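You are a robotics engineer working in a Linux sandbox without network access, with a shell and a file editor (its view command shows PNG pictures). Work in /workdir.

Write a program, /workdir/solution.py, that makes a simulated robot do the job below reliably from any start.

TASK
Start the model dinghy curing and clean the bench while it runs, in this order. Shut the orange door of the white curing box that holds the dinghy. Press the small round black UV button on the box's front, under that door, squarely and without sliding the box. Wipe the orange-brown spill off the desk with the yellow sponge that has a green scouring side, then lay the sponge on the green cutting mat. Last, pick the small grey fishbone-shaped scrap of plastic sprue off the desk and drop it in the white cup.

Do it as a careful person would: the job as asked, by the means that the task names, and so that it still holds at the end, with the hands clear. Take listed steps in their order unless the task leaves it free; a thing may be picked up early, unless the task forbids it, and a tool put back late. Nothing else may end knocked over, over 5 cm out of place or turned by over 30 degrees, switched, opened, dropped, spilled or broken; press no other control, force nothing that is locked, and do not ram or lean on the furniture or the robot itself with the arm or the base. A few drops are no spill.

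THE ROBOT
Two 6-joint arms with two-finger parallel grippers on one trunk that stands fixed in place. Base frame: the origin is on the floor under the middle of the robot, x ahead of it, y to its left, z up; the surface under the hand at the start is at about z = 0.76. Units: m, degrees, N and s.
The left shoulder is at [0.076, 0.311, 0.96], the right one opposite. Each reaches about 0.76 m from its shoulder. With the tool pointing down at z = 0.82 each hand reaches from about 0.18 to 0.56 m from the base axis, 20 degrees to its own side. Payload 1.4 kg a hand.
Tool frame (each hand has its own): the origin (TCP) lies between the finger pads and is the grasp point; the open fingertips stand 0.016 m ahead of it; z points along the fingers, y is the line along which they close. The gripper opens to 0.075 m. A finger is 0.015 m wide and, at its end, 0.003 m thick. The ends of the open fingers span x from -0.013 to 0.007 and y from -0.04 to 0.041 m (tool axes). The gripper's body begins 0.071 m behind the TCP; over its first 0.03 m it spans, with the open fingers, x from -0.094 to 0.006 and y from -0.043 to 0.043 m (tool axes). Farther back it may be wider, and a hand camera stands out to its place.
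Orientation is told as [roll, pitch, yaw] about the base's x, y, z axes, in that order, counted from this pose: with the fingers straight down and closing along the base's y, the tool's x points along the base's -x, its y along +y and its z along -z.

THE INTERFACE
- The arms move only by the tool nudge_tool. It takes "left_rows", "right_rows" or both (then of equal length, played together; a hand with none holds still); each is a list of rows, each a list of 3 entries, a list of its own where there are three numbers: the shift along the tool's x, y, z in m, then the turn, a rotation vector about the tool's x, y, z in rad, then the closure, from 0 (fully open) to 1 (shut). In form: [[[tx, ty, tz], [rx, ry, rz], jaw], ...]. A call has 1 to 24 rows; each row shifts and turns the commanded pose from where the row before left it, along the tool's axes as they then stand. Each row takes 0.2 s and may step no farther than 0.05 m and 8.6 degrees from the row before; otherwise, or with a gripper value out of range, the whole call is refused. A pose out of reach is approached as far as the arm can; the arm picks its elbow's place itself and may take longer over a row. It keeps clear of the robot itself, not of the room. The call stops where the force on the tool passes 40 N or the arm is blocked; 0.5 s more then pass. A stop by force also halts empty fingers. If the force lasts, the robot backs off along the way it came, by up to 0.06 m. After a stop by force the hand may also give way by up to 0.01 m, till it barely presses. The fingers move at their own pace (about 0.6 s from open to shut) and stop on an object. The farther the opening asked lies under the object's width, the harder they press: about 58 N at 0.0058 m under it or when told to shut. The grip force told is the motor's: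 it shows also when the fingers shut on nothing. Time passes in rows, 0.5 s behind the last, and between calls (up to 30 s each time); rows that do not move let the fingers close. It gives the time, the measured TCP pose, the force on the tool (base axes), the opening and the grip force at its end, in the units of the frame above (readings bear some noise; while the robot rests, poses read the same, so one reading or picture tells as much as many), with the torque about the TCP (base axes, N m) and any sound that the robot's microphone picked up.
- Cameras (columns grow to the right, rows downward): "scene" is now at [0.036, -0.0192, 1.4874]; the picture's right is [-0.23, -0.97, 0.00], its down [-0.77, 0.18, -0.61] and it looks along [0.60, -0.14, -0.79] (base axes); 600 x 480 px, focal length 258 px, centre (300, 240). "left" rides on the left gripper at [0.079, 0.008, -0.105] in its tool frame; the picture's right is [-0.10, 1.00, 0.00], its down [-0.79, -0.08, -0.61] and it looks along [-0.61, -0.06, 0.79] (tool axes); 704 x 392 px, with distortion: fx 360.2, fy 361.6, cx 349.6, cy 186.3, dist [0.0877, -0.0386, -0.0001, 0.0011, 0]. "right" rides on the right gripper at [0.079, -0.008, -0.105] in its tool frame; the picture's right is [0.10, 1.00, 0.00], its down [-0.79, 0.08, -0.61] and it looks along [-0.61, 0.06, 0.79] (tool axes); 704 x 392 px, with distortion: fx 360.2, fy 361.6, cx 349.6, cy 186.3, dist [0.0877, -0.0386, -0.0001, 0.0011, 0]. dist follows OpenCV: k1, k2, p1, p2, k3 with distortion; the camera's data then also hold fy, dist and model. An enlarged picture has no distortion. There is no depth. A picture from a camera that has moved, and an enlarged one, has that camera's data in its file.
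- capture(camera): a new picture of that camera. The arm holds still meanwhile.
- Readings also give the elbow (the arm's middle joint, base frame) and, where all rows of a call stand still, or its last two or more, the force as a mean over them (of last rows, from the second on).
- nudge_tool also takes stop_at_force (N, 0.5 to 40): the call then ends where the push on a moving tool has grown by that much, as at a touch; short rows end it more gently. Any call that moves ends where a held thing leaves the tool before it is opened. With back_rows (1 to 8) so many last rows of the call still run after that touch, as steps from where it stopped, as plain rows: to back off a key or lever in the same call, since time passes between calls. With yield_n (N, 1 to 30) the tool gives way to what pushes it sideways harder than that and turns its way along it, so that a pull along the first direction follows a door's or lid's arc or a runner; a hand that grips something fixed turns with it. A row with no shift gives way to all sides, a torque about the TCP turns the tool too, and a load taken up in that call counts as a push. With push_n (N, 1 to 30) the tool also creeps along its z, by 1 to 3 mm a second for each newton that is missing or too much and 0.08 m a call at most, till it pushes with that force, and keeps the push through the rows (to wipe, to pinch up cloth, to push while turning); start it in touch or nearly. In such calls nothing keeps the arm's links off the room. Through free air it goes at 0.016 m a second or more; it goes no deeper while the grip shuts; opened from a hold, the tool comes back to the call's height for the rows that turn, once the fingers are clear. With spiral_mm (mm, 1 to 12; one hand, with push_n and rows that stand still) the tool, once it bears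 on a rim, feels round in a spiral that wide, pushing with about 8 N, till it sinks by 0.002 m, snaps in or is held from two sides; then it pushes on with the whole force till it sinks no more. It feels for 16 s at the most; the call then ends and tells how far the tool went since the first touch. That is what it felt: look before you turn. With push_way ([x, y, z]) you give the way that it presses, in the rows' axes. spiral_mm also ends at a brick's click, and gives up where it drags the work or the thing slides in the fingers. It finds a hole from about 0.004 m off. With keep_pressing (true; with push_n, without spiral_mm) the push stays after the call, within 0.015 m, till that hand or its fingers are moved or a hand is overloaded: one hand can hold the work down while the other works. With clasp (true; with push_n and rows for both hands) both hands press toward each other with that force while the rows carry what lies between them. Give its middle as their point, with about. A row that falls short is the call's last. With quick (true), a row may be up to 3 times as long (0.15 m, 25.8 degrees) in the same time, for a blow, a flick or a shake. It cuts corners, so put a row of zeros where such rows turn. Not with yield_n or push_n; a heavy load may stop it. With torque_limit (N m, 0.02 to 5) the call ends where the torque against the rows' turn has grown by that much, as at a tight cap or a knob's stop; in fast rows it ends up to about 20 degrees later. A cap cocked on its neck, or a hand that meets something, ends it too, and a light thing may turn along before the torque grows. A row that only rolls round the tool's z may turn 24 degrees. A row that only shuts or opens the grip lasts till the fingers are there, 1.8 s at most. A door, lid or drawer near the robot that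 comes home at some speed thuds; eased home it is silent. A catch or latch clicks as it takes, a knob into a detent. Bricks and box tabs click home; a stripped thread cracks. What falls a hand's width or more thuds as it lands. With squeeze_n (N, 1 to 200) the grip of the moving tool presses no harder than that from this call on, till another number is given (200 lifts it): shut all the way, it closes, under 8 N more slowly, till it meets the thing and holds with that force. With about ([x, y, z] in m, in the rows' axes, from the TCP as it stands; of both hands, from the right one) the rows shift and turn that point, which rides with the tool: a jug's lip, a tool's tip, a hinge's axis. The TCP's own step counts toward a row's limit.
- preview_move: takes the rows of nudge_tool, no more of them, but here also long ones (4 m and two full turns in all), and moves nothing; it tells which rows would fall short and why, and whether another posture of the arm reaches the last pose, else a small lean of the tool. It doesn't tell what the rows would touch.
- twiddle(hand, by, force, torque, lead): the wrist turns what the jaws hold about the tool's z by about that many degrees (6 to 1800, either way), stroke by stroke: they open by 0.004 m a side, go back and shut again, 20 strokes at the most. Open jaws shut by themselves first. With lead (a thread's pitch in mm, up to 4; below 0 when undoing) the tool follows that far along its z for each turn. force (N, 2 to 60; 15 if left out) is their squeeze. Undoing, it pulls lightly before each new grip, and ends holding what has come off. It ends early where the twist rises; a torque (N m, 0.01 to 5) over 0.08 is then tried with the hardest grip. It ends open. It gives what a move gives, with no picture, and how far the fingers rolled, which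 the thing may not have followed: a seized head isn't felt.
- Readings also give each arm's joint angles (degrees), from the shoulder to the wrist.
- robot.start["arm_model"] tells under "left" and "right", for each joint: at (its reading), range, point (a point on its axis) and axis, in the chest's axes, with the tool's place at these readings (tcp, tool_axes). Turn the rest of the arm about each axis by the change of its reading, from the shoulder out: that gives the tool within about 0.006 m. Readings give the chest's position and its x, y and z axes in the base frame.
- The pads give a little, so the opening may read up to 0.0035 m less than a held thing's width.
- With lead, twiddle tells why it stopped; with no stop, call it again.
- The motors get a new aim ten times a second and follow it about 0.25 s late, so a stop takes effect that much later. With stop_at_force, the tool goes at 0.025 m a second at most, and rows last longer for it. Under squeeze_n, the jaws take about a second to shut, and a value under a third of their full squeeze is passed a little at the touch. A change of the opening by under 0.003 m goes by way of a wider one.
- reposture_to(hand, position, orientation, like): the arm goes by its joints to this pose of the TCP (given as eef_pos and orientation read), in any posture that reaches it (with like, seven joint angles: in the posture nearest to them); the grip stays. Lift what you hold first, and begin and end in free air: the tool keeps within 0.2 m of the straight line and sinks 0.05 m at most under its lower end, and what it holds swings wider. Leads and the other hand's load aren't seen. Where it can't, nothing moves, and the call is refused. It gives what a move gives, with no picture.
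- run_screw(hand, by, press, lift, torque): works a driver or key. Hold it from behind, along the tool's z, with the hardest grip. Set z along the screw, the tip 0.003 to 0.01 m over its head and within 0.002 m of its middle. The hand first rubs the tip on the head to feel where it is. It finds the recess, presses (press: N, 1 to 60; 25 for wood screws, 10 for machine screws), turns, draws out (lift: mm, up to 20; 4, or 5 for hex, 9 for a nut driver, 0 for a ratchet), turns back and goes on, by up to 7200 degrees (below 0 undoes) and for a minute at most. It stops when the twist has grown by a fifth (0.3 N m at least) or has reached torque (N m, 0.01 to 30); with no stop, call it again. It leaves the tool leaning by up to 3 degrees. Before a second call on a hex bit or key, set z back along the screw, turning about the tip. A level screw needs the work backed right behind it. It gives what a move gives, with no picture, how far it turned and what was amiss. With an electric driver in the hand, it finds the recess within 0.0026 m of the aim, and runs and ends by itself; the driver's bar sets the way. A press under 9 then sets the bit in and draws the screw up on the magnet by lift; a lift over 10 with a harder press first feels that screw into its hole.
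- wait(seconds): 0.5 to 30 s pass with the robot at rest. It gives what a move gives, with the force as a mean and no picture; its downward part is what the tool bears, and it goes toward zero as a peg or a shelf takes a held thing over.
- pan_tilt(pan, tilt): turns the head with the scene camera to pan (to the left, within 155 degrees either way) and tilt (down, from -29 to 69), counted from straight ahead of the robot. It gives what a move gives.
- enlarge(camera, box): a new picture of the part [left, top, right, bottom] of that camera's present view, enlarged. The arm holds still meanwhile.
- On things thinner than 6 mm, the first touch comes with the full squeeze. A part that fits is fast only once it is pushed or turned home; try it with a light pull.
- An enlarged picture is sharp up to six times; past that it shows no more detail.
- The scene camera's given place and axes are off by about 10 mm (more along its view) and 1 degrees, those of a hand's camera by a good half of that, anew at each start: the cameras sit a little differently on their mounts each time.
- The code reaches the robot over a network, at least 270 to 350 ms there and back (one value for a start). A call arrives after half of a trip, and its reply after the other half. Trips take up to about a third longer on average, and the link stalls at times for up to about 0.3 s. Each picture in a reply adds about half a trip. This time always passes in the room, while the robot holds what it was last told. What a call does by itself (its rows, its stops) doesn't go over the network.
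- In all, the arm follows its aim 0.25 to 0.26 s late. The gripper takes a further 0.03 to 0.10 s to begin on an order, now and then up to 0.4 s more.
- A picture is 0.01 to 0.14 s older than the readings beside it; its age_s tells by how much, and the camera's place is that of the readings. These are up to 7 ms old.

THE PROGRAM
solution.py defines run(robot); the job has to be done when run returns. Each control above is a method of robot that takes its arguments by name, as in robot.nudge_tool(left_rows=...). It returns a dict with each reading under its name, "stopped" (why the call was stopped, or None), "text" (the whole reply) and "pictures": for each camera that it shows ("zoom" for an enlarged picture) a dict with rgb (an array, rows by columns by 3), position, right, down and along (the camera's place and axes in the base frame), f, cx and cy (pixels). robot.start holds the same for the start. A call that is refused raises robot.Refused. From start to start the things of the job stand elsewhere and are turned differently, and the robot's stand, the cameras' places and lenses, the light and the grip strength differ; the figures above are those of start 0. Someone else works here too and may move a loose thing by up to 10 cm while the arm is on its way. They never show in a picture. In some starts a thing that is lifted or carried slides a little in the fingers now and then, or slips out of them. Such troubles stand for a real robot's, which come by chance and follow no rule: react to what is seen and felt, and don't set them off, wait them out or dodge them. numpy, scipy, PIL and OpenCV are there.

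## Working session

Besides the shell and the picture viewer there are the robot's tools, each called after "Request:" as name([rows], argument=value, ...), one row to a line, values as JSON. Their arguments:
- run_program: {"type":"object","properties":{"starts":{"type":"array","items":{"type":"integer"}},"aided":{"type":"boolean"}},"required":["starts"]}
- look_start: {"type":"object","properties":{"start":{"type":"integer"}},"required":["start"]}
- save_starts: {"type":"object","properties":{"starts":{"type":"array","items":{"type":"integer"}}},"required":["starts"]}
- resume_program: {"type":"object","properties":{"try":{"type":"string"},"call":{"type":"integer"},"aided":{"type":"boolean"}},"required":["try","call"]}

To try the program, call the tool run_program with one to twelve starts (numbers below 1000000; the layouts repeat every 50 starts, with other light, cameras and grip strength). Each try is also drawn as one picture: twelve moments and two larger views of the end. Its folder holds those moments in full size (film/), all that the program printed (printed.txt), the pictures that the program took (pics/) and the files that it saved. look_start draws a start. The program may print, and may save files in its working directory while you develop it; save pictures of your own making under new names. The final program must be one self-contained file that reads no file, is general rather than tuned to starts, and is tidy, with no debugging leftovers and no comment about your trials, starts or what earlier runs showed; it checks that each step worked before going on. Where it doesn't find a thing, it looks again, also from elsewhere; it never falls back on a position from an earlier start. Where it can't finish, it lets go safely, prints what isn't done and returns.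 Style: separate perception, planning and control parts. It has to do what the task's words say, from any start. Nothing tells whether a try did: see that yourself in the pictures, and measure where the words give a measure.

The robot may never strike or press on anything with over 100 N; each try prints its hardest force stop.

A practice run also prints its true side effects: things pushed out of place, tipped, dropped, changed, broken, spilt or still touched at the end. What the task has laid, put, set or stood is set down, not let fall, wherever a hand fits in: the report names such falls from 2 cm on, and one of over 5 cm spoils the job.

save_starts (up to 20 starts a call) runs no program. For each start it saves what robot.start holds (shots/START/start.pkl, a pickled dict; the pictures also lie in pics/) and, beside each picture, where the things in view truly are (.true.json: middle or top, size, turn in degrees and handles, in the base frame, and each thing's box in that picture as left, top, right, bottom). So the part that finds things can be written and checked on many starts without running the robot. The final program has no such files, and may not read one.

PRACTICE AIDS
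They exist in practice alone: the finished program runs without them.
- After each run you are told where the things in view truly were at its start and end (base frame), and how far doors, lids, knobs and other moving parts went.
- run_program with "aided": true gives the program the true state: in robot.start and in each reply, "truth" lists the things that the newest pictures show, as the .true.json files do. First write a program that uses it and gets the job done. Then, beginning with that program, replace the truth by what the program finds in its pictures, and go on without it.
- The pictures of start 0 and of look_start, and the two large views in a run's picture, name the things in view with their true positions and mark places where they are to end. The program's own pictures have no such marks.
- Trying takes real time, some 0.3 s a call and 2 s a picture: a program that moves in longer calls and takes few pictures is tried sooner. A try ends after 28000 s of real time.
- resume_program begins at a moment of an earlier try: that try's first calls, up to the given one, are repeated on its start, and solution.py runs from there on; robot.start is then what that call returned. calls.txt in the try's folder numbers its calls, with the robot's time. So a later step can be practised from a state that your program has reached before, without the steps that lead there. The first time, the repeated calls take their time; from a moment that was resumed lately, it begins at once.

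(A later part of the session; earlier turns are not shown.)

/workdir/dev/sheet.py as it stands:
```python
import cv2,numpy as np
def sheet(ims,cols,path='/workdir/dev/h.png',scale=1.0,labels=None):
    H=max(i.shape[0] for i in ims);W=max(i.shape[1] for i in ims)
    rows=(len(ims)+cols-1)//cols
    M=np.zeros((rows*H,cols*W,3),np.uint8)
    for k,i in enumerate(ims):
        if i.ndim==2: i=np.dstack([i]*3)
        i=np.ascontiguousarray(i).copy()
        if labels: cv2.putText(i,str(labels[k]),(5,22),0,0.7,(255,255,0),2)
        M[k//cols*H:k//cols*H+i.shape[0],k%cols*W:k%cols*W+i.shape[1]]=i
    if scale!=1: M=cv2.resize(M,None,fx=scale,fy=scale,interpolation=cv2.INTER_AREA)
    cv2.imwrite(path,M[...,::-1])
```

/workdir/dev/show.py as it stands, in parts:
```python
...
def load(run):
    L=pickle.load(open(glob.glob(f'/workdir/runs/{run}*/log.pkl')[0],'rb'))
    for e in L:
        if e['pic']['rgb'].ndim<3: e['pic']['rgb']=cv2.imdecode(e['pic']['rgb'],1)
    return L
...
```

```bash
cd /workdir; cat src/d_ctrl.py
```

```text
# =============================================================================
# Control
# =============================================================================

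class Head:
    """Aims the head camera and takes its pictures."""

    def __init__(self, robot):
        self.robot, self.correction, self.frame, self.direction = robot, np.eye(4), None, None

    @property
    def eye(self):
        return self.frame.pose[:3, 3]

    def _view(self, reply, key):
        picture = reply["pictures"][key]
        return View(picture, camera_pose(picture) @ self.correction)

    def turn(self, pan, tilt):
        if self.direction != (pan, tilt):
            self.robot.pan_tilt(pan=pan, tilt=tilt)
            self.frame, self.direction = self._view(self.robot.capture(camera="scene"), "scene"), (pan, tilt)

    def correct(self, correction):
        self.correction = self.correction @ correction
        self.frame = self.frame.seen_from(self.frame.pose @ correction)

    def close_up(self, point, radius):
        """An enlarged picture that shows about that far to both sides of the point."""
        size = np.array(self.frame.rgb.shape[1::-1])
        depth = (point - self.eye) @ self.frame.pose[:3, 2]
        half = np.array([5, 4]) * np.clip(round(self.frame.focal[0] * radius / depth / 5), 10, 40)
        middle = np.clip(self.frame.project(point), half, size - half).astype(int)
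        box = np.r_[middle - half, middle + half].tolist()
        return self._view(self.robot.enlarge(camera="scene", box=box), "zoom")


class Hand:
    """Moves one arm. Poses given to it and told by it are true ones, as far as it is calibrated.

    It keeps two postures: the aim, where the arm is meant to be, and the command, which the robot was
    given. They differ by a trim that makes up for the soft joints.
    """

    MAX_ROWS = 24

    def __init__(self, robot, name):
        self.robot, self.name = robot, name
        self.nominal = self.arm = Arm(1 if name == "left" else -1)
        self.reply, self.jaw, self.sounds = robot.start, 0.0, ""
        self.mount = self.told_mount = None
        self.aim = self.command = self.joints
        self.command_is_known = True
        self.taken_at, self.load = None, ()

    @property
    def read_pose(self):
        return rigid(rotation("xyz", self.reply[self.name + "_orientation"]) @ TOOL_DOWN,
                     self.reply[self.name + "_eef_pos"])

    @property
    def joints(self):
        return self.nominal.joints(self.read_pose)

    @property
    def pose(self):
        return self.arm.pose(self.joints)

    @property
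    def goal(self):
        return self.arm.pose(self.aim)

    @property
    def opening(self):
        return self.reply[self.name + "_finger_gap"]

    @property
    def force(self):
        return np.array(self.reply[self.name + "_force"])

    @property
    def is_holding(self):
        return self.taken_at is not None and self.opening > 0.012

    def look(self):
        picture = self.robot.capture(camera=self.name)["pictures"][self.name]
        if self.mount is None:
            self.mount = self.told_mount = np.linalg.inv(self.read_pose) @ camera_pose(picture)
        return View(picture, self.pose @ self.mount)

    def _send(self, rows, **options):
        self.reply = self.robot.nudge_tool(**{self.name + "_rows": rows}, **options)
        self.sounds = " ".join(line for line in self.reply["text"].splitlines() if line.startswith("heard"))
        if self.reply["stopped"] or "out of reach" in self.reply["text"]:
            self.aim = self.command = self.joints
            self.command_is_known = False
            raise Trouble("the %s arm was stopped: %s" % (self.name, self.reply["stopped"] or "out of reach"))

    def _command(self, path):
        """Command joint postures, one row each."""
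        path = np.clip(path, Arm.LOW + 0.5, Arm.HIGH - 0.5)
        poses = self.nominal.pose(np.vstack([self.command, path]))
        poses = np.concatenate([poses[:1]] + [between(a, b, 0.048, 8.4) for a, b in zip(poses, poses[1:])])
        steps = np.linalg.inv(poses[:-1]) @ poses[1:]
        turns = Rotation.from_matrix(steps[:, :3, :3]).as_rotvec()
        rows = [[shift.tolist(), turn.tolist(), self.jaw] for shift, turn in zip(steps[:, :3, 3], turns)]
        for first in range(0, len(rows), self.MAX_ROWS):
            self._send(rows[first:first + self.MAX_ROWS])
        self.command = path[-1]

    def follow(self, path, keep_trim=False):
        """Run along joint postures. The trim is kept or faded out."""
        if self.arm.slack(path).min() < 0.0:
            raise Trouble("a pose is out of reach")
        fade = np.ones(len(path)) if keep_trim else np.linspace(1, 0, len(path) + 1)[1:]
        self._command(path + fade[:, None] * (self.command - self.aim))
        self.aim = path[-1]
        if self.taken_at is not None and not self.is_holding:
            raise Trouble("the %s hand has lost what it held" % self.name)

    def line(self, *poses, step=0.02, keep_trim=False):
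        """Go straight from pose to pose, by step a row."""
        corners = [self.goal, *poses]
        way = np.concatenate([between(a, b, step, 6.0) for a, b in zip(corners, corners[1:])])
        self.follow(self.arm.joints(way), keep_trim)

    def travel(self, pose, solids):
        """Go to a pose through free air."""
        opening = max(self.opening, FULL_OPENING * (1 - self.jaw))
        path = plan_transit(self.arm, self.aim, pose, solids, opening, self.load)
        self.follow(np.vstack([path[1:-1:2], path[-1]]))

    def settle(self, tolerance=0.003, tries=2):
        """Trim the command until the soft joints have brought the tool to its goal."""
        for _ in range(tries):
            if np.linalg.norm(self.pose[:3, 3] - self.goal[:3, 3]) > tolerance:
                trim = self.command - self.aim + 0.75 * (self.aim - self.joints)
                self._command(self.aim + np.clip(trim, -4.0, 4.0)[None])

    def press_till_click(self, start, way, reach):
        """Creep from start along a direction until a key clicks, or something resists that is no key."""
        pushes = []
        for depth in np.arange(0.0, reach, 0.0012):
            self.line(shifted(start, depth * way), keep_trim=True)
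            pushes.append(-self.force @ way)
            if "click" in self.sounds:
                self.line(shifted(self.goal, 0.0005 * way), keep_trim=True)
                return
            if len(pushes) > 3 and pushes[-1] > np.median(pushes) + 5.0:
                return

    def renew_command(self):
        """After a stop the robot's command is only roughly known: give the aim as an absolute pose."""
        pose = self.nominal.pose(self.aim)
        angles = Rotation.from_matrix(pose[:3, :3] @ TOOL_DOWN).as_euler("xyz", degrees=True)
        self.reply = self.robot.reposture_to(hand=self.name, position=pose[:3, 3].tolist(),
                                             orientation=angles.tolist(), like=self.reply[self.name + "_joint angles"])
        self.command, self.command_is_known = self.aim, True

    def open_to(self, opening):
        self.jaw, self.taken_at, self.load = float(np.clip(1 - opening / FULL_OPENING, 0, 1)), None, ()
        self._send([[[0, 0, 0], [0, 0, 0], self.jaw]] * 2)

    def grip(self, name, force, narrowest, widest):
        """Shut the fingers with that force on a thing whose width lies between the two."""
        self.jaw = 1.0
        self._send([[[0, 0, 0], [0, 0, 0], self.jaw]] * 4, squeeze_n=force)
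        self.taken_at = self.pose
        if not narrowest < self.opening < widest:
            raise Trouble("the %s was missed" % name)
```

```bash
cd /workdir; cat src/e_job.py
```

```text
# =============================================================================
# The job
# =============================================================================

HEAD_DIRECTIONS = ((3.0, 55.0), (25.0, 50.0), (-20.0, 50.0), (3.0, 42.0))
FINDERS = {"cup": find_cup, "sponge": find_sponge, "sprue": find_sprue}
DOOR_SHUT = 2.0
ONE_DROP, FEW_DROPS = 2e-5, 8e-5
TRIES = 8


class Job:
    """Each step first looks whether it is done. If not, it acts; it is then called again."""

    def __init__(self, robot):
        self.head, self.bench = Head(robot), Bench()
        self.left, self.right = Hand(robot, "left"), Hand(robot, "right")
        self.arms, self.home_direction = [], None
        self.idle_display = self.stained = None
        self.cup_home, self.cup_turn = None, 0.0
        self.sponge_taken = self.sprue_released = False
        self.refused = robot.Refused

    def hand_of(self, arm):
        return self.left if arm.side > 0 else self.right

    # ---- Looking ----------------------------------------------------------------

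    def park(self):
        for hand in (self.left, self.right):
            if apart(hand.goal, rest_pose(hand.arm)) > 0.05:
                hand.travel(rest_pose(hand.arm), self.bench.solids())
            if not hand.command_is_known:
                hand.renew_command()

    def box_view(self):
        return self.head.close_up(apply(self.bench.box, [-0.03, 0.0, 0.1]), 0.17)

    def map_fixtures(self):
        """Find the mat, calibrate the head camera on it, and find the box and its door."""
        bench, head = self.bench, self.head
        for direction in HEAD_DIRECTIONS:
            head.turn(*direction)
            try:
                mat = rough_mat(head.frame)
                correction, bench.mat = calibrate_head(head.close_up(mat[:3, 3], 0.21), mat)
            except Trouble:
                continue
            head.correct(correction)
            bench.box = find_box(head.frame, [0.6, 0.0], 0.45)
            if bench.box is not None:
                bench.box = find_box(self.box_view(), bench.box[:3, 3], 0.03)
            if bench.box is not None:
                self.home_direction = direction
                return
        raise NotFound("not found: mat or box")

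    def desk_views(self, from_elsewhere):
        """Views of the desk, each with the point that it is aimed at: by the head, and then from elsewhere."""
        mat, box = self.bench.mat[:3, 3], self.bench.box[:3, 3]
        middles = [0.5 * (mat + box) - [0.13, -0.08, 0.0], mat + [0.05, 0.05, 0.0], box - [0.25, -0.1, 0.0]]
        for middle in middles:
            yield self.head.close_up(middle, 0.3), middle
        if from_elsewhere:
            for direction in HEAD_DIRECTIONS[1:3]:
                self.head.turn(*direction)
                view = self.head.close_up(middles[0], 0.3)
                self.head.turn(*self.home_direction)
                yield view, middles[0]
            for arm, middle in itertools.product(self.arms, (box - [0.12, 0.0, 0.0], middles[0], middles[1])):
                pose = overview_pose(arm, middle, 0.0)
                if arm.slack(arm.joints(pose))[0] > 2.0:
                    self.hand_of(arm).travel(pose, self.bench.solids())
                    view = self.hand_of(arm).look()
                    self.park()
                    yield view, middle

    def survey(self, *needed):
        """With the arms parked, bring the loose things' poses up to date. Tells which were seen."""
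        self.park()
        missing = set(FINDERS)
        for count, (view, middle) in enumerate(self.desk_views(from_elsewhere=True), 1):
            for name in sorted(missing):
                pose = FINDERS[name](view, middle, 0.36)
                if pose is not None:
                    setattr(self.bench, name, pose)
                    missing.remove(name)
            if not missing or (count >= 3 and missing.isdisjoint(needed)):
                return set(FINDERS) - missing
        if not missing.isdisjoint(needed):
            raise NotFound("not found: " + ", ".join(sorted(missing.intersection(needed))))

    def map_spill(self):
        for view, middle in self.desk_views(from_elsewhere=True):
            self.stained = find_spill(view, middle, 0.25)
            if self.stained is not None:
                self.bench.spill = self.stained[is_wet(view, self.stained[None])[0]]
                return
        raise NotFound("not found: spill")

    def look_at_spill(self, overlooked):
        """Bring up to date what is left of the spill. Drops of less than that area count as none."""
        wet = self.stained[is_wet(self.head.close_up(self.stained.mean(0), 0.15), self.stained[None])[0]]
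        self.bench.spill = wet if len(wet) * SPILL_GRID ** 2 > overlooked else wet[:0]

    def check_cup(self, hand):
        """Before the hand goes low: is the cup, if the head can see its place, still there?"""
        if self.bench.cup is None:
            return
        place = self.bench.cup[:3, 3]
        seen = find_cup(self.head.close_up(place, 0.16), place, 0.12)
        outline = place + grid([-CUP_RADIUS, CUP_RADIUS], [-CUP_RADIUS, CUP_RADIUS], [0.0, CUP_HEIGHT]).reshape(-1, 3)
        in_sight = hidden_part(hand.arm, hand.joints, hand.load, self.head.eye, outline)[0] == 0.0
        if in_sight if seen is None else apart(seen, self.bench.cup) > 0.025:
            raise Trouble("the cup has been moved")

    def sprue_shows_in_cup(self):
        """Look into the cup with the head, and then from above with a hand."""
        self.survey("cup")
        place = self.bench.cup[:3, 3]
        if sprue_is_in_cup(self.head.close_up(place, 0.06), self.bench.cup):
            return True
        for arm in self.arms:
            pose = plan_look_into_cup(arm, self.bench)
            if pose is not None:
                self.hand_of(arm).travel(pose, self.bench.solids())
                view = self.hand_of(arm).look()
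                self.park()
                seen = find_cup(view, place, 0.03, near=True)
                if seen is not None and sprue_is_in_cup(view, seen):
                    return True
        return False

    def calibrate(self, hand):
        """Find the hand camera's true place by the fingertips, then the arm's true shape by the mat."""
        views, joints = [], []
        hand.open_to(FULL_OPENING)
        for turn in (-20.0, 20.0, 0.0, -35.0, 35.0):
            hand.travel(overview_pose(hand.arm, self.bench.mat[:3, 3], turn), self.bench.solids())
            views.append(hand.look())
            joints.append(hand.joints)
            mount = calibrate_mount(views, hand.told_mount, hand.opening) if len(views) > 1 else None
            if mount is not None:
                arm = calibrate_arm(hand.arm.side, list(zip(joints, map(mat_outline, views))), mount, self.bench.mat)
                if arm is not None:
                    hand.arm, hand.mount = arm, mount
                    self.arms.append(arm)
                    return
        raise Trouble("the %s arm could not be calibrated" % hand.name)

    # ---- Taking and leaving things ----------------------------------------------

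    def home_in(self, hand, name, grasp, opening):
        """Bring the open hand close over a grasp, going by its own camera.

        Tells where the thing appears to the hand, and the grasp on it there.
        """
        seen = expected = getattr(self.bench, name)
        grip = np.linalg.inv(expected) @ grasp
        hand.open_to(opening)
        hand.travel(approach(grasp)[0], self.bench.solids())
        if name != "cup":
            self.check_cup(hand)
        for reach in (0.035, 0.015, 0.015):
            before, seen = seen, FINDERS[name](hand.look(), seen[:3, 3], reach, near=True)
            if seen is None:
                raise Trouble("the %s is not where it was" % name)
            turn = (yaw_of(seen) - yaw_of(expected) + 90.0) % 180.0 - 90.0
            if abs(turn) > 20.0 or apart(seen, expected) > 0.035:
                raise Trouble("the %s has been moved" % name)
            seen = on_desk(seen[0, 3], seen[1, 3], yaw_of(expected) + turn, seen[2, 3])
            if reach < 0.02 and apart(seen, before) < 0.004:
                break
            hand.line(approach(seen @ grip)[1], step=0.012)
        return seen, seen @ grip

    def withdraw(self, hand, opening):
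        hand.open_to(opening)
        ways = [between(hand.goal, shifted(drawn_back(hand.goal, back), rise * UP), 0.012)
                for back, rise in ((0.06, 0.02), (0.05, 0.0), (0.0, 0.05), (0.02, 0.0))]
        hand.line(next((way for way in ways if hand.arm.slack(hand.arm.joints(way)).min() > 0), ways[0])[-1], step=0.012)

    def let_go(self):
        """Lower what a hand still holds to the desk, draw the hands back and park them."""
        for hand in (self.left, self.right):
            if apart(hand.goal, rest_pose(hand.arm)) < 0.05:
                continue
            if hand.is_holding:
                if abs(hand.goal[2, 2] - hand.taken_at[2, 2]) > 0.1:
                    hand.travel(shifted(hand.taken_at, 0.05 * UP), self.bench.solids())
                hand.line(shifted(hand.goal, (hand.taken_at[2, 3] - hand.goal[2, 3] - 0.002) * UP), step=0.005)
            self.withdraw(hand, FULL_OPENING if hand.taken_at is not None else FULL_OPENING * (1 - hand.jaw))
        self.park()

    def move_cup(self, places, turns=(0.0, -30.0, 30.0, -60.0, 60.0)):
        """Carry the cup, just clear of the desk, to one of the places."""
        bench = self.bench
        arm, grasp, place, turn = plan_cup_move(self.arms, bench, places, turns)
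        hand, shift = self.hand_of(arm), place - bench.cup[:3, 3]
        seen, grasp = self.home_in(hand, "cup", grasp, FULL_OPENING)
        hand.line(grasp, step=0.008)
        hand.settle()
        hand.grip("cup", 8.0, 0.044, 0.062)
        if self.cup_home is None:
            self.cup_home = bench.cup
        way = [carried(hand.pose, seen[:3, 3], part * shift, part * turn) for part in np.linspace(0.0, 1.0, 5)]
        try:
            hand.line(*[shifted(pose, CUP_LIFT * UP) for pose in way], step=0.008)
            hand.line(shifted(way[-1], -0.004 * UP), step=0.003)
            hand.settle(tries=1)
        finally:
            moved = hand.pose @ np.linalg.inv(hand.taken_at)
            bench.cup = on_desk(*apply(moved, bench.cup[:3, 3])[:2])
            self.cup_turn += yaw_of(moved)
        self.withdraw(hand, FULL_OPENING)

    def carry_sponge(self, hand, held, end):
        start = hand.goal @ held
        hand.line(*plan_low_carry(hand.arm, self.bench, held, shifted(start, (end[2, 3] - start[2, 3]) * UP), end))

    # ---- Steps ------------------------------------------------------------------

    def get_ready(self):
        self.park()
        if self.home_direction is None:
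            self.map_fixtures()
        self.bench.door_angle = find_door_angle(self.box_view(), self.bench.box) or 0.0
        if not self.arms:
            self.calibrate(self.left)
            self.park()
        if self.stained is None:
            self.map_spill()
        if len(self.arms) < 2:
            self.calibrate(self.right)
        return True

    def cup_is_clear_of_box(self):
        """Stands the cup aside if the door would hit it or it bars the way to the button."""
        bench, arm = self.bench, self.left.arm
        self.survey("cup")
        if cup_gap_to_start(arm, bench, bench.cup[None, :3, 3])[0] > 0.012:
            return True
        places = free_cup_places(bench)
        self.move_cup(places[cup_gap_to_start(arm, bench, places) > 0.025])
        return False

    def shut_door(self):
        bench, hand = self.bench, self.left
        self.park()
        angle = find_door_angle(self.box_view(), bench.box)
        if angle is None:
            raise Trouble("the door is not to be seen")
        bench.door_angle = angle
        if angle < DOOR_SHUT:
            return True
        if not self.cup_is_clear_of_box():
            return False
        aimed = 13.0
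        way = door_way(bench.box, angle + 14.0, aimed, 4.0)
        hand.open_to(0.0)
        hand.travel(drawn_back(way[0], 0.02), bench.solids())
        self.check_cup(hand)
        hand.line(*way, step=0.01)
        before = np.inf
        for _ in range(8):
            angle = find_door_angle(self.box_view(), bench.box)
            if angle is None or angle < 0.4 or before - 0.3 < angle < DOOR_SHUT or aimed < -10.0:
                break
            before, aimed = angle, aimed - (angle - 3.0 if angle > 5.0 else angle)
            hand.line(door_push_pose(bench.box, aimed), step=0.003 if angle > 5.0 else 0.001)
        bench.door_angle = angle or 0.0
        self.withdraw(hand, 0.0)
        return False

    def press_button(self):
        bench, hand = self.bench, self.left
        self.park()
        display = read_display(self.box_view(), bench.box)
        if self.idle_display is None:
            self.idle_display = display
        if (display * self.idle_display).sum() < 0.8:
            return True
        if not self.cup_is_clear_of_box():
            return False
        roll = plan_press(hand.arm, bench)
        way = press_way(bench.box, roll)
        hand.open_to(0.0)
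        hand.travel(way[0], bench.solids())
        self.check_cup(hand)
        hand.line(way[1], step=0.01)
        hand.settle()
        seen = bench.box
        for gap in (0.026, 0.009):
            seen = find_button(hand.look(), seen)
            if seen is None:
                raise Trouble("the button is not to be seen")
            hand.line(press_pose(seen, roll, gap), step=0.006, keep_trim=True)
            hand.settle(0.002)
        hand.press_till_click(press_pose(seen, roll, 0.005), seen[:3, 0], 0.014)
        hand.line(*[shifted(press_pose(seen, roll, gap), rise * UP) for gap, rise in ((0.015, 0.006), (0.06, 0.035))],
                  step=0.012)
        return False

    def put_cup_back(self):
        if self.cup_home is None:
            return True
        self.survey("cup")
        if apart(self.bench.cup, self.cup_home) < 0.02 and abs(self.cup_turn) < 15.0:
            self.cup_home = None
            return True
        self.move_cup(self.cup_home[None, :3, 3], (-self.cup_turn,))
        return False

    def wipe_and_lay_sponge(self):
        bench = self.bench
        self.survey("sponge")
        if self.sponge_taken:
            self.look_at_spill(FEW_DROPS)
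        corners = apply(np.linalg.inv(bench.mat) @ bench.sponge, grid([-0.5, 0.5], [-0.5, 0.5], [0.0]) * SPONGE_SIZE)
        if not len(bench.spill) and (np.abs(corners[..., :2]) < MAT_SIZE[:2] / 2).all():
            return True
        plan = plan_sponge_grasp(self.arms, bench)
        if plan is None:
            self.move_cup(cup_places_clear_of(self.left.arm, bench, [bench.sponge[:3, 3], self.stained.mean(0)]))
            return False
        hand = self.hand_of(plan[0])
        seen, grasp = self.home_in(hand, "sponge", plan[1], FULL_OPENING)
        hand.line(grasp, step=0.008)
        hand.settle()
        hand.grip("sponge", 15.0, 0.025, 0.068)
        held, offset = np.linalg.inv(hand.pose) @ seen, seen[:3, 3] - bench.sponge[:3, 3]
        hand.load, bench.sponge, self.sponge_taken = sponge_load(held), None, True
        for depth in (0.008, 0.01, 0.012, 0.014):
            if not len(bench.spill):
                break
            strokes = shifted(plan_wipe(hand.arm, bench, held)[0], offset)
            self.carry_sponge(hand, held, strokes[0])
            self.check_cup(hand)
            hand.line(*shifted(strokes @ np.linalg.inv(held), -depth * UP), step=0.01)
            aside = plan_step_aside(hand.arm, bench, shifted(hand.goal, (depth + SPONGE_LIFT) * UP), hand.load,
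                                    self.head.eye, self.stained[::7])
            self.carry_sponge(hand, held, shifted(aside @ held, -SPONGE_LIFT * UP))
            self.look_at_spill(ONE_DROP)
        end = plan_laying(hand.arm, bench, held)[0]
        self.carry_sponge(hand, held, shifted(end, offset))
        hand.line(shifted(end @ np.linalg.inv(held), offset - 0.003 * UP), step=0.005)
        bench.sponge = end
        self.withdraw(hand, FULL_OPENING)
        return False

    def drop_sprue(self):
        bench = self.bench
        if self.sprue_released:
            if self.sprue_shows_in_cup():
                bench.sprue = None
                return True
        self.survey("sprue", "cup")
        plan = plan_sprue_grasp(self.arms, bench)
        if plan is None:
            self.move_cup(cup_places_clear_of(self.left.arm, bench, [bench.sprue[:3, 3]]))
            return False
        hand = self.hand_of(plan[0])
        seen, grasp = self.home_in(hand, "sprue", plan[1], SPRUE_OPENING)
        hand.line(shifted(grasp, 0.008 * UP), step=0.008)
        hand.settle()
        hand.line(shifted(grasp, -0.006 * UP), step=0.004, keep_trim=True)
        hand.grip("sprue", 20.0, 0.018, 0.032)
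        held = np.linalg.inv(grasp) @ seen
        hand.load = sprue_load(held)
        hand.line(shifted(grasp, 0.05 * UP), step=0.008)
        way = self.aim_at_cup(hand, held)
        hand.line(shifted(hand.goal, max(way[0][2, 3] - hand.goal[2, 3], 0.0) * UP), way[0], step=0.012)
        hand.settle()
        hand.line(way[1], step=0.008)
        hand.settle()
        hand.line(way[2], step=0.005, keep_trim=True)
        hand.open_to(SPRUE_OPENING)
        self.sprue_released = True
        hand.line(shifted(hand.goal, 0.035 * UP), step=0.008)
        self.withdraw(hand, SPRUE_OPENING)
        return False

    def aim_at_cup(self, hand, held):
        """Carry the sprue near the cup. Tells the way into it, going by the hand's camera."""
        bench = self.bench
        for _ in range(3):
            way, spare = plan_drop(hand.arm, bench, held)
            if spare < 0.002:
                raise Trouble("the cup is out of reach")
            hand.travel(plan_cup_view(hand.arm, bench, held, way[0]), bench.solids())
            seen = find_cup(hand.look(), bench.cup[:3, 3], 0.03, near=True)
            if seen is not None and apart(seen, bench.cup) < 0.03:
                return shifted(way, seen[:3, 3] - bench.cup[:3, 3])
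            nearby = spots(bench.cup[:3, 3], 0.12, 0.03).reshape(-1, 3)
            hand.travel(plan_step_aside(hand.arm, bench, shifted(hand.taken_at, 0.09 * UP), hand.load,
                                        self.head.eye, nearby), bench.solids())
            seen = find_cup(self.head.close_up(bench.cup[:3, 3], 0.2), bench.cup[:3, 3], 0.15)
            if seen is None:
                break
            bench.cup = seen
        raise Trouble("the cup is not where it was")

    def attempt(self, step):
        """Call a step until it finds itself done, letting go safely after each trouble."""
        for _ in range(TRIES):
            try:
                if step():
                    return True
            except NotFound as trouble:
                print("Trouble:", trouble)
                break
            except (Trouble, self.refused) as trouble:
                print("Trouble:", trouble)
                for _ in range(3):
                    try:
                        self.let_go()
                        break
                    except (Trouble, self.refused) as trouble:
                        print("Trouble while letting go:", trouble)
        return False


def run(robot):
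    job = Job(robot)
    steps = [("shut the door", job.shut_door),
             ("press the UV button", job.press_button),
             (None, job.put_cup_back),
             ("wipe the spill and lay the sponge on the mat", job.wipe_and_lay_sponge),
             ("drop the sprue in the cup", job.drop_sprue),
             ("put the cup back", job.put_cup_back)]
    ready = job.attempt(job.get_ready)
    not_done = [name for name, step in steps if not (ready and job.attempt(step)) and name]
    job.attempt(lambda: job.park() or True)
    print("Not done: " + "; ".join(not_done) if not_done else "All done.")
```

```bash
cd /workdir; cat dev/harness.py dev/full.py dev/build.sh dev/sum.sh dev/q7.py dev/show.py dev/data.py dev/lay.py dev/q2.py
```

```text
# ---- dev harness
import pickle as _pk, re as _re
np.set_printoptions(precision=4,suppress=True,linewidth=200)
_F=open('log.txt','w')
def say(*a): print(*a,file=_F,flush=True)
LOG=[]; TRUTH={}; VERB=[False]; NOW=[0.0]
class Spy:
    def __init__(s,robot): s._r=robot; s.start=robot.start; s.Refused=robot.Refused; s.n=0; s._t(robot.start)
    def _t(s,r):
        for t in r.get('truth',[]) or []:
            if 'centre' in t: TRUTH[t['name']]=t
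        NOW[0]=r.get('time_s',NOW[0])
    def __getattr__(s,k):
        f=getattr(s._r,k)
        def w(**a):
            r=f(**a); s._t(r); s.n+=1
            if k in ('nudge_tool','reposture_to'):
                extra=[l for l in r['text'].split('\n') if not l.startswith(('left_','right_','chest','head ','time_s')) and 'joints allow' not in l and l.strip()]
                if extra or r['stopped']: say('  [%d t%.1f]'%(s.n,NOW[0]),r['stopped'] or '',extra)
            return r
        return w
_send0=Hand._send
def _send(h,rows,**o):
    try: _send0(h,rows,**o)
    except Trouble: show(h,'   %d STOP'%h.robot.n); raise
def _shown(name):
    f=getattr(Hand,name)
    def w(h,*a,**k):
        n=h.robot.n
        try: return f(h,*a,**k)
        finally:
            if VERB[0] and h.robot.n>n: show(h,'   %d %s'%(h.robot.n,name[:3]))
    setattr(Hand,name,w)
for _n in ('follow','settle','open_to','grip','renew_command'): _shown(_n)
Hand._send=_send
def show(h,tag=''):
    r=h.reply; n=h.name
    say(tag,n[0],'t%.1f'%r['time_s'],'pos',(h.pose[:3,3]*1e3).round(1),'err',((h.pose-h.goal)[:3,3]*1e3).round(1),'F',r[n+'_force'],'gap',h.opening,r[n+'_grasp_force'])
_init0=View.__init__
def _init(v,picture,pose): _init0(v,picture,pose); v.picture=picture
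View.__init__=_init
def keep(view,tag,**k):
    pic=dict(view.picture); pic['rgb']=cv2.imencode('.jpg',pic['rgb'],[1,96,cv2.IMWRITE_JPEG_SAMPLING_FACTOR,cv2.IMWRITE_JPEG_SAMPLING_FACTOR_444])[1]
    LOG.append(dict(tag=tag,pic=pic,pose=view.pose,T=dict(TRUTH),t=NOW[0],**k))
_best0=best_place; SC=[0]
def best_place(*a,**k):
    r=_best0(*a,**k); SC[0]=r[1]; return r
def _wrap(name):
    f=globals()[name]
    def w(view,*a,**k):
        SC[0]=np.nan; r=f(view,*a,**k); keep(view,name,args=a,kw=k,result=r)
        txt=r if not isinstance(r,np.ndarray) else ('%s %.0f'%((r[:3,3]*1e3).round(1),yaw_of(r)) if r.shape==(4,4) else len(r))
        say(' #%d t%.0f %s%s'%(len(LOG)-1,NOW[0],name[5:],'*' if k.get('near') else ''),txt,'%.2f'%SC[0] if SC[0]==SC[0] else '')
        return r
    globals()[name]=w
    if name[5:] in FINDERS: FINDERS[name[5:]]=w
for _n in [n for n in list(globals()) if n.startswith('find_') and n!='find_fingertips']: _wrap(_n)
def save(job=None):
    _pk.dump(LOG,open('log.pkl','wb'))
VERB[0]=True
_run0=run
def _step(name):
    f=getattr(Job,name)
    def w(j,*a,**k):
        say('==',name,'t%.0f'%NOW[0], 'call',j.head.robot.n)
        try: return f(j,*a,**k)
        except Trouble as e: say('!! Trouble',name,e); raise
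    setattr(Job,name,w)
for _n in ('get_ready','shut_door','press_button','put_cup_back','wipe_and_lay_sponge','drop_sprue','move_cup','let_go','aim_at_cup'): _step(_n)
_wet0=is_wet
def is_wet(view,points):
    r=_wet0(view,points)
    if len(points)==1: keep(view,'wet'); say(' #%d wet'%(len(LOG)-1),r.sum())
    return r
_rd0=read_display; _D=[]
def read_display(view,box):
    r=_rd0(view,box); _D.append(r); keep(view,'display'); say(' #%d display %.2f'%(len(LOG)-1,(r*_D[0]).sum())); return r
_sic0=sprue_is_in_cup
def sprue_is_in_cup(view,cup):
    r=_sic0(view,cup); keep(view,'incup',cup=cup); say(' #%d incup'%(len(LOG)-1),r); return r
_open0=Hand.open_to
def _open(h,o):
    sp=h.taken_at is not None and h.opening<0.029 and len(h.load)==3
    if sp: keep(h.look(),'drop'); keep(JOB[0].head.close_up(JOB[0].bench.cup[:3,3]+0.06*UP,0.06),'drop')
    _open0(h,o)
Hand.open_to=_open
JOB=[]; _ji=Job.__init__
def _jinit(j,r): _ji(j,r); JOB.append(j)
Job.__init__=_jinit
def run(robot):
    try:
        _run0(Spy(robot)); j=JOB[0]; keep(j.head.close_up(j.bench.cup[:3,3]+0.04*UP,0.06),'end',cup=j.bench.cup)
    finally: save()
#!/bin/sh
cd /workdir
python3 - "$@" <<'P'
import sys
parts=[open(f'src/{p}.py').read().strip('\n') for p in ('a_head','b_percep','c_plan','d_ctrl','e_job')]
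s='\n\n\n'.join(parts)+'\n'
for a in sys.argv[1:]: s+=open(f'dev/{a}.py').read()
open('solution.py','w').write(s); compile(s,'s','exec')
P
#!/bin/sh
# compact log summary of a run batch
for d in /workdir/runs/$1_start*; do
python3 - $d <<'P'
import sys,re
d=sys.argv[1]; out=[]
ab={'get_ready':'RDY','shut_door':'DOOR','press_button':'BTN','put_cup_back':'back','wipe_and_lay_sponge':'WIPE','drop_sprue':'SPR','move_cup':'mv','let_go':'LETGO','aim_at_cup':''}
for l in open(d+'/log.txt'):
    w=l.split()
    if not w: continue
    if w[0]=='==': out.append(ab.get(w[1],w[1]))
    elif w[0]=='!!' and w[2] not in('move_cup','aim_at_cup'): out.append('<<'+' '.join(w[3:])+'>>')
    elif w[0].startswith('[') : out.append('{'+re.sub(r"[\[\]']|heard: ",'',' '.join(w[2:]))[:70]+'}')
    elif w[0][0]=='#' and w[1]=='wet': out.append('w'+w[2])
    elif w[0][0]=='#' and w[1]=='incup': out.append('in'+w[2][0])
    elif w[0][0]=='#' and len(w)>2 and w[2]=='door_angle': out.append(w[3].rstrip('0').rstrip('.'))
print(d.split('start')[1],' '.join(x for x in out if x))
P
done
import sys; sys.path.insert(0,'/workdir/dev')
from data import *
from show import load
g=lib('a_head','b_percep','c_plan'); globals().update(g); vals=spy(g)
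ims=[];lab=[]
for r in sys.argv[1].split(','):
    n=0
    for i,e in enumerate(load(r)):
        if e.get('kw',{}).get('near') and e['result'] is None and n<int(sys.argv[2]):
            n+=1; v=View(e['pic'],e['pose']); vals.append(-9); p=globals()[e['tag']](v,*e['args'],**e['kw'])
            im=v.rgb.copy(); cv2.circle(im,tuple(v.project(e['args'][0]).astype(int).tolist()),3,(255,0,0),-1)
            ims.append(im); lab.append('%s %d %s %.2f'%(r[-2:],i,e['tag'][5:],vals[-1]))
sheet(ims,3,scale=0.8,labels=lab)
import sys,pickle,cv2,glob; sys.path.insert(0,'/workdir/dev')
from sheet import sheet
def load(run):
    L=pickle.load(open(glob.glob(f'/workdir/runs/{run}*/log.pkl')[0],'rb'))
    for e in L:
        if e['pic']['rgb'].ndim<3: e['pic']['rgb']=cv2.imdecode(e['pic']['rgb'],1)
    return L
if __name__=='__main__':
    tags=sys.argv[2].split(','); cols=int(sys.argv[3]) if len(sys.argv)>3 else 3; sc=float(sys.argv[4]) if len(sys.argv)>4 else 1
    S=[(r,i,e) for r in sys.argv[1].split(',') for i,e in enumerate(load(r)) if e['tag'] in tags or str(i) in tags or (e.get('kw',{}).get('near') and e['tag'][5:]+'*' in tags)]
    sheet([e['pic']['rgb'] for r,i,e in S],cols,scale=sc,labels=[f"{r[-3:]} {i} {e['tag']}" for r,i,e in S])
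import pickle,glob,sys,numpy as np
sys.path.insert(0,'/workdir/dev')
from sheet import sheet
np.set_printoptions(precision=4,suppress=True,linewidth=200)
def logs(pat='0{09,10}'):
    out={}
    for p in (['009','010'] if pat=='0{09,10}' else pat):
        for d in sorted(glob.glob(f'/workdir/runs/{p}_start*/log.pkl')):
            out[int(d.split('start')[1].split('/')[0])]=pickle.load(open(d,'rb'))
    return dict(sorted(out.items()))
def tag(L,t): return [e for e in L if e['tag']==t]
def lib(*parts):
    g={'__name__':'lib'}
    import types; m=types.ModuleType('lib'); sys.modules['lib']=m
    src=''.join(open(f'/workdir/src/{p}.py').read() for p in parts)
    open('/workdir/dev/_lib.py','w').write(src)
    exec(compile(src,'/workdir/dev/_lib.py','exec'),m.__dict__); return {k:v for k,v in m.__dict__.items() if not k.startswith('__')}
def truth(g,T,m=None):
    on_desk=g['on_desk']; G=np.eye(4) if m is None else m@np.linalg.inv(on_desk(*T['work mat']['centre'][:2]))
    c=np.array(T['sponge']['corners'])[:,:2]; ee=max([c[1]-c[0],c[2]-c[1]],key=np.linalg.norm); p=T['curing box door']['pivot']
    return dict(sponge=G@on_desk(*T['sponge']['centre'][:2],np.degrees(np.arctan2(ee[1],ee[0]))),sprue=G@on_desk(*T['scrap sprue']['centre'][:2],T['scrap sprue']['yaw']),
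      cup=G@on_desk(*T['mixing cup']['centre'][:2]),box=G@on_desk(p[0]+.003,p[1]-.101))
def spy(g):
    f=g['best_place']; vals=[]
    def w(*a,**k):
        r=f(*a,**k); vals.append(r[1]); return r
    sys.modules['lib'].best_place=w; return vals
def diff(g,p,t):
    if p is None: return 'None'.ljust(22)
    return '%5.1f %5.1f %5.1f %4.0f'%(*((p-t)[:3,3]*1e3),(g['yaw_of'](p)-g['yaw_of'](t)+90)%180-90)
import json,numpy as np
def layouts(g):
    out={}
    on_desk=g['on_desk']
    for s in range(40):
        T={}
        for cam in ('left','right','scene'):
            import glob
            for f in glob.glob(f'/workdir/shots/{s}/pics/*{cam}*.true.json'):
                j=json.load(open(f)); j=j if isinstance(j,list) else j.get('things',j)
                for t in j:
                    if 'centre' in t: T[t['name']]=t
        try:
            b=g['Bench'](); mc=T['work mat']['centre']; b.mat=on_desk(*mc[:2]); b.box=on_desk(mc[0]+.2,mc[1]+.4); b.door_angle=50.
            b.cup=on_desk(*T['mixing cup']['centre'][:2]); b.sprue=on_desk(*T['scrap sprue']['centre'][:2],T['scrap sprue']['yaw'])
            c=np.array(T['sponge']['corners'])[:,:2]; e=max([c[1]-c[0],c[2]-c[1]],key=np.linalg.norm); b.sponge=on_desk(*T['sponge']['centre'][:2],np.degrees(np.arctan2(e[1],e[0])))
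            a=np.radians(np.arange(0,360,10)); b.spill=np.vstack([np.c_[mc[0]-.11+r*.04*np.cos(a),mc[1]+.36+r*.047*np.sin(a),0*a+.76] for r in (.3,.65,1)])
            out[s]=b
        except KeyError as e: print(s,'missing',e)
    return out
import sys,time; sys.path.insert(0,'/workdir/dev')
from data import *
from lay import layouts
g=lib('a_head','b_percep','c_plan'); globals().update(g)
B=layouts(g); L,R=Arm(1),Arm(-1); eye=np.array([0.04,0.0,1.49])
for s,b in B.items():
    b.door_angle=0; t0=time.time(); out='%2d '%s
    try:
        arm,gr=plan_sponge_grasp([L,R],b); held=np.linalg.inv(gr)@b.sponge
        st,_=plan_wipe(arm,b,held); load=sponge_load(held)
        plan_low_carry(arm,b,held,b.sponge,st[0])
        a=plan_step_aside(arm,b,shifted(st[-1]@np.linalg.inv(held),SPONGE_LIFT*UP),load,eye,b.spill)
        out+='%s hid %.2f '%('LR'[arm is R],hidden_part(arm,arm.joints(a),load,eye,b.spill)[0])
        mid=shifted(a@held,-SPONGE_LIFT*UP); plan_low_carry(arm,b,held,st[-1],mid); end=plan_laying(arm,b,held)[0]
        w=plan_low_carry(arm,b,held,mid,end); out+='h%2.0f '%(((w[3]@held)[2,3]-DESK_Z)*1e3); b.sponge=end
        arm,gr=plan_sprue_grasp([L,R],b); held=np.linalg.inv(gr)@b.sprue; way,sp=plan_drop(arm,b,held); v=plan_cup_view(arm,b,held,way[0])
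        out+='%s t%2.0f st%2.0f sp%2.0f v%2.0f '%('LR'[arm is R],np.degrees(np.arccos(-gr[2,2])),np.degrees(np.arcsin(abs((way[0]@held)[2,0]))),sp*1e3,1e3*room(arm,v[None,None],b.solids(),SPRUE_OPENING,sprue_load(held))[0])
    except Exception as e: out+=repr(e)
    print(out,'%.1fs'%(time.time()-t0),end=' | ' if s%2==0 else '\n')
```

```bash
cd /workdir; sed -n '/== wipe_and_lay/,$p' runs/018_start77/log.txt | head -50 | cut -c1-220; cat runs/018_start77/printed.txt | head -20; python3 dev/q7.py 018_start71,018_start75,018_start76,018_start77 1
```

```text
== wipe_and_lay_sponge t183 call 99
 #38 t183 cup [462.4  38.4 760. ] 0 0.69
 #39 t183 sponge [283.  -52.8 760. ] 3 0.91
 #40 t183 sprue [473.5 208.  760. ] -31 0.08
   101 ope l t186.7 pos [200.3 500.6 999.2] err [ 0.3  0.6 -0.8] F [3.4, 2.1, 1.2] gap 0.0748 0.0
   102 fol l t192.5 pos [225.3 -56.9 836.3] err [-2.8 -1.7  4.4] F [-0.9, 0.3, 1.6] gap 0.0748 0.0
 #41 t192 cup [462.7  38.4 760. ] 0 0.75
 #42 t192 sponge* None -inf
!! Trouble wipe_and_lay_sponge the sponge is not where it was
== let_go t192 call 104
   105 ope l t194.9 pos [225.4 -56.4 835.9] err [-2.7 -1.2  3.9] F [0.2, 0.6, 1.7] gap 0.0748 0.1
   106 fol l t197.2 pos [189.3 -53.1 891.7] err [-1.9  3.7 -7.5] F [1.3, 0.2, -1.7] gap 0.0748 0.1
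   107 fol l t202.7 pos [201.  503.  998.5] err [ 1.   3.  -1.5] F [1.7, 1.3, 1.2] gap 0.0748 0.2
== wipe_and_lay_sponge t203 call 107
 #43 t203 cup [462.4  38.4 760. ] 0 0.69
 #44 t203 sponge [283.  -52.8 760. ] 3 0.91
 #45 t203 sprue [473.5 208.  760. ] -31 0.08
   109 ope l t205.7 pos [200.8 502.8 998.6] err [ 0.8  2.8 -1.4] F [2.1, 2.4, 0.7] gap 0.0748 0.0
   110 fol l t211.5 pos [226.3 -57.8 836.2] err [-1.9 -2.6  4.3] F [-0.7, 2.2, 1.5] gap 0.0748 0.1
 #46 t212 cup [462.7  38.4 760. ] 0 0.76
 #47 t212 sponge* None -inf
!! Trouble wipe_and_lay_sponge the sponge is not where it was
== let_go t212 call 112
   113 ope l t213.9 pos [226.2 -57.6 836.1] err [-2.  -2.4  4.2] F [0.1, 0.2, 1.7] gap 0.0748 0.2
   114 fol l t216.2 pos [190.8 -53.  892.7] err [-0.4  3.8 -6.5] F [1.6, 1.0, -3.0] gap 0.0748 0.0
   115 fol l t221.9 pos [201.9 502.1 999.6] err [ 1.9  2.1 -0.4] F [4.0, 3.1, 3.2] gap 0.0748 0.0
== wipe_and_lay_sponge t222 call 115
 #48 t222 cup [462.4  38.4 760. ] 0 0.70
 #49 t222 sponge [283.  -52.8 760. ] 3 0.91
 #50 t222 sprue [473.4 207.9 760. ] -30 0.08
   117 ope l t224.9 pos [201.9 501.9 999.4] err [ 1.9  1.9 -0.6] F [2.3, 2.6, 0.8] gap 0.0748 0.1
   118 fol l t230.6 pos [227.3 -56.9 836.9] err [-0.8 -1.7  5. ] F [-0.8, -1.1, 3.4] gap 0.0748 0.0
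 #51 t231 cup [462.7  38.4 760. ] 0 0.75
 #52 t231 sponge* None -inf
!! Trouble wipe_and_lay_sponge the sponge is not where it was
== let_go t231 call 120
   121 ope l t233.1 pos [227.2 -56.7 836.2] err [-0.9 -1.5  4.3] F [0.3, 0.4, 1.3] gap 0.0748 0.1
   122 fol l t235.4 pos [190.8 -53.2 892.2] err [-0.4  3.6 -7. ] F [0.9, -0.4, -1.9] gap 0.0748 0.1
   123 fol l t240.9 pos [201.4 502.9 999.5] err [ 1.4  2.9 -0.5] F [2.0, 2.2, 1.1] gap 0.0748 0.1
== wipe_and_lay_sponge t241 call 123
 #53 t241 cup [462.4  38.4 760. ] 0 0.69
 #54 t241 sponge [283.  -52.8 760. ] 3 0.91
 #55 t241 sprue [473.4 207.9 760. ] -30 0.08
   125 ope l t243.9 pos [201.3 502.9 999.5] err [ 1.3  2.9 -0.5] F [2.0, 2.2, 0.3] gap 0.0748 0.1
   126 fol l t249.5 pos [226.8 -57.4 836. ] err [-1.4 -2.2  4.1] F [-0.6, -0.9, 3.0] gap 0.0748 0.1
 #56 t250 cup [462.7  38.4 760. ] 0 0.75
 #57 t250 sponge* None -inf
!! Trouble wipe_and_lay_sponge the sponge is not where it was
== let_go t250 call 128
   129 ope l t252.1 pos [226.3 -57.  835.3] err [-1.9 -1.9  3.3] F [0.6, -0.1, 2.3] gap 0.0748 0.1
Trouble: the sponge is not where it was
Trouble: the sponge is not where it was
Trouble: the sponge is not where it was
Trouble: the sponge is not where it was
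Trouble: the sponge is not where it was
Trouble: the sponge is not where it was
Trouble: the sponge is not where it was
Trouble: the sponge is not where it was
Not done: wipe the spill and lay the sponge on the mat
```

View /workdir/dev/h.png

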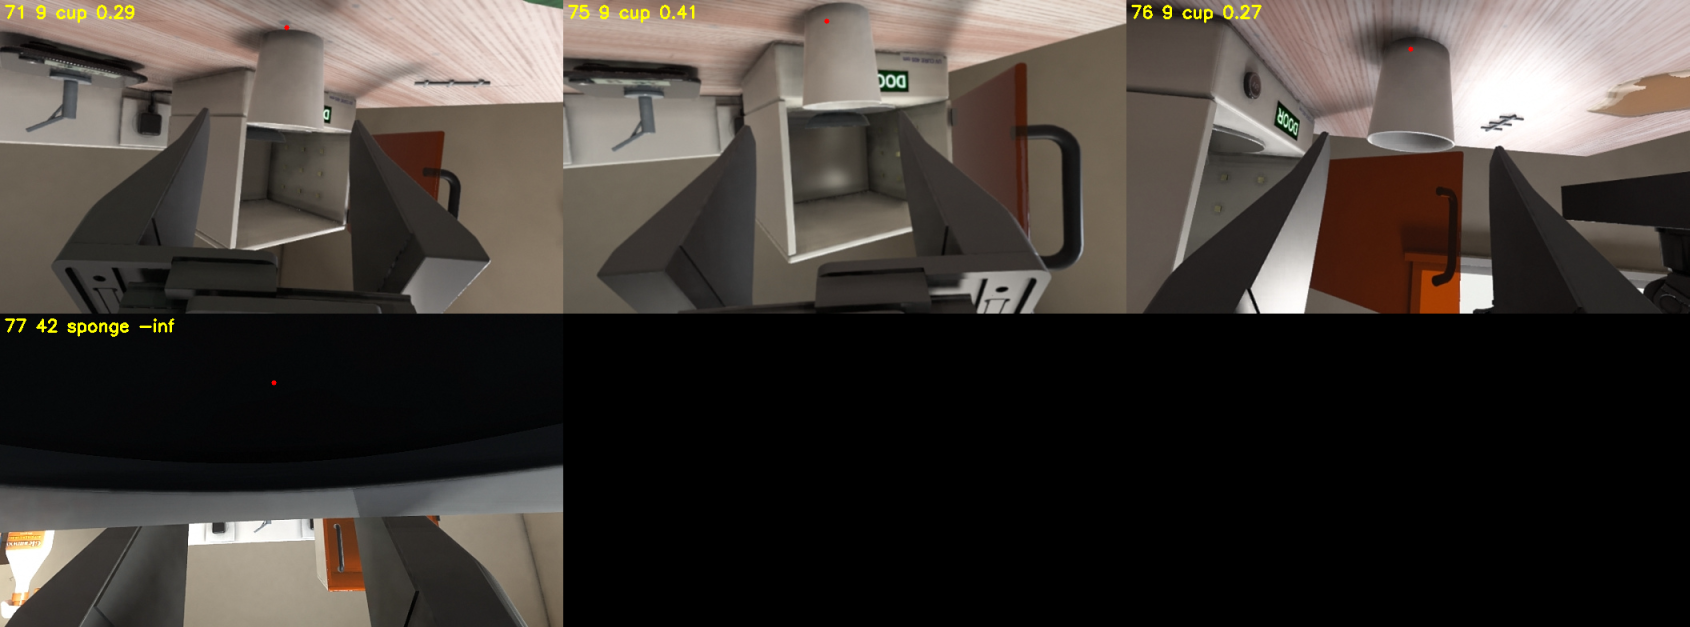

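```bash
cd /workdir; ls runs/018_start77 runs/018_start77/film; python3 - <<'P'
import sys; sys.path.insert(0,'dev')
from show import load
import numpy as np
np.set_printoptions(precision=3,suppress=True)
e=load('018_start77')[42]; print(e['pose'])
P
grep -n -i -E "side|effect|touch|force" runs/018_start77/*.txt | head
```

```text
runs/018_start77:
calls.txt
film
film.png
log.pkl
log.txt
pics
printed.txt
solution.py

runs/018_start77/film:
00_0s.png
01_18s.png
02_50s.png
03_71s.png
04_92s.png
05_119s.png
06_141s.png
07_178s.png
08_214s.png
09_260s.png
10_336s.png
11_387s.png
[[ 0.034  0.252  0.967  0.105]
 [ 0.998 -0.051 -0.021 -0.048]
 [ 0.044  0.966 -0.253  0.863]
 [ 0.     0.     0.     1.   ]]
```

View /workdir/runs/018_start77/film.png

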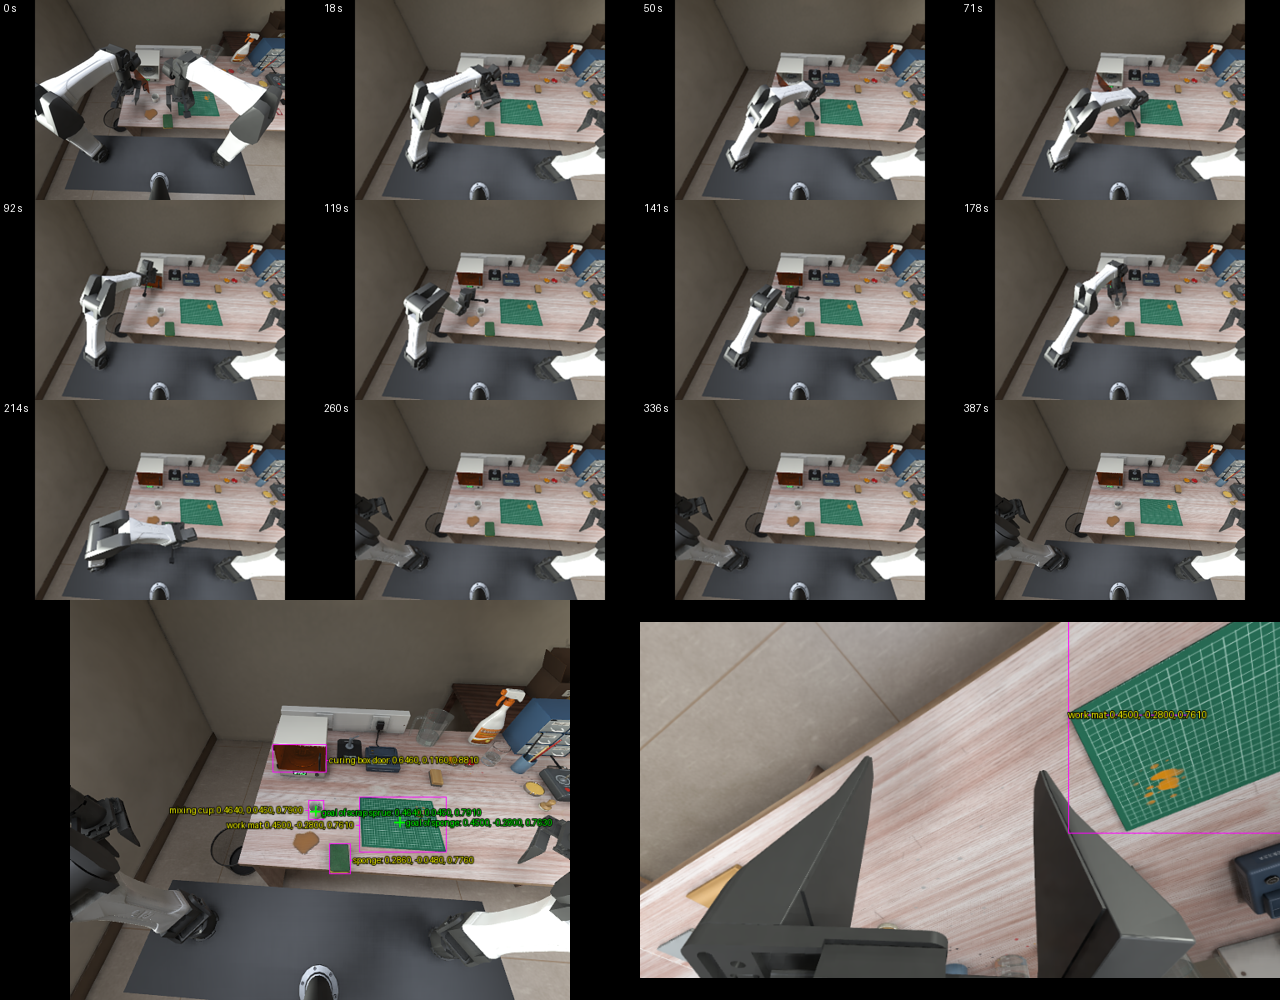

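```bash
cd /workdir; ls runs/018_start77/pics | head -8; python3 - <<'P'
import cv2,glob
fs=sorted(glob.glob('runs/018_start77/pics/*scene.png'))
print(fs)
im=cv2.imread(fs[-1]); im=cv2.resize(im[240:],None,fx=2.5,fy=2.5,interpolation=cv2.INTER_CUBIC); cv2.imwrite('dev/h.png',im)
P
```

```text
000_left.json
000_left.png
000_right.json
000_right.png
000_scene.json
000_scene.png
005_scene.json
005_scene.png
['runs/018_start77/pics/000_scene.png', 'runs/018_start77/pics/005_scene.png']
```

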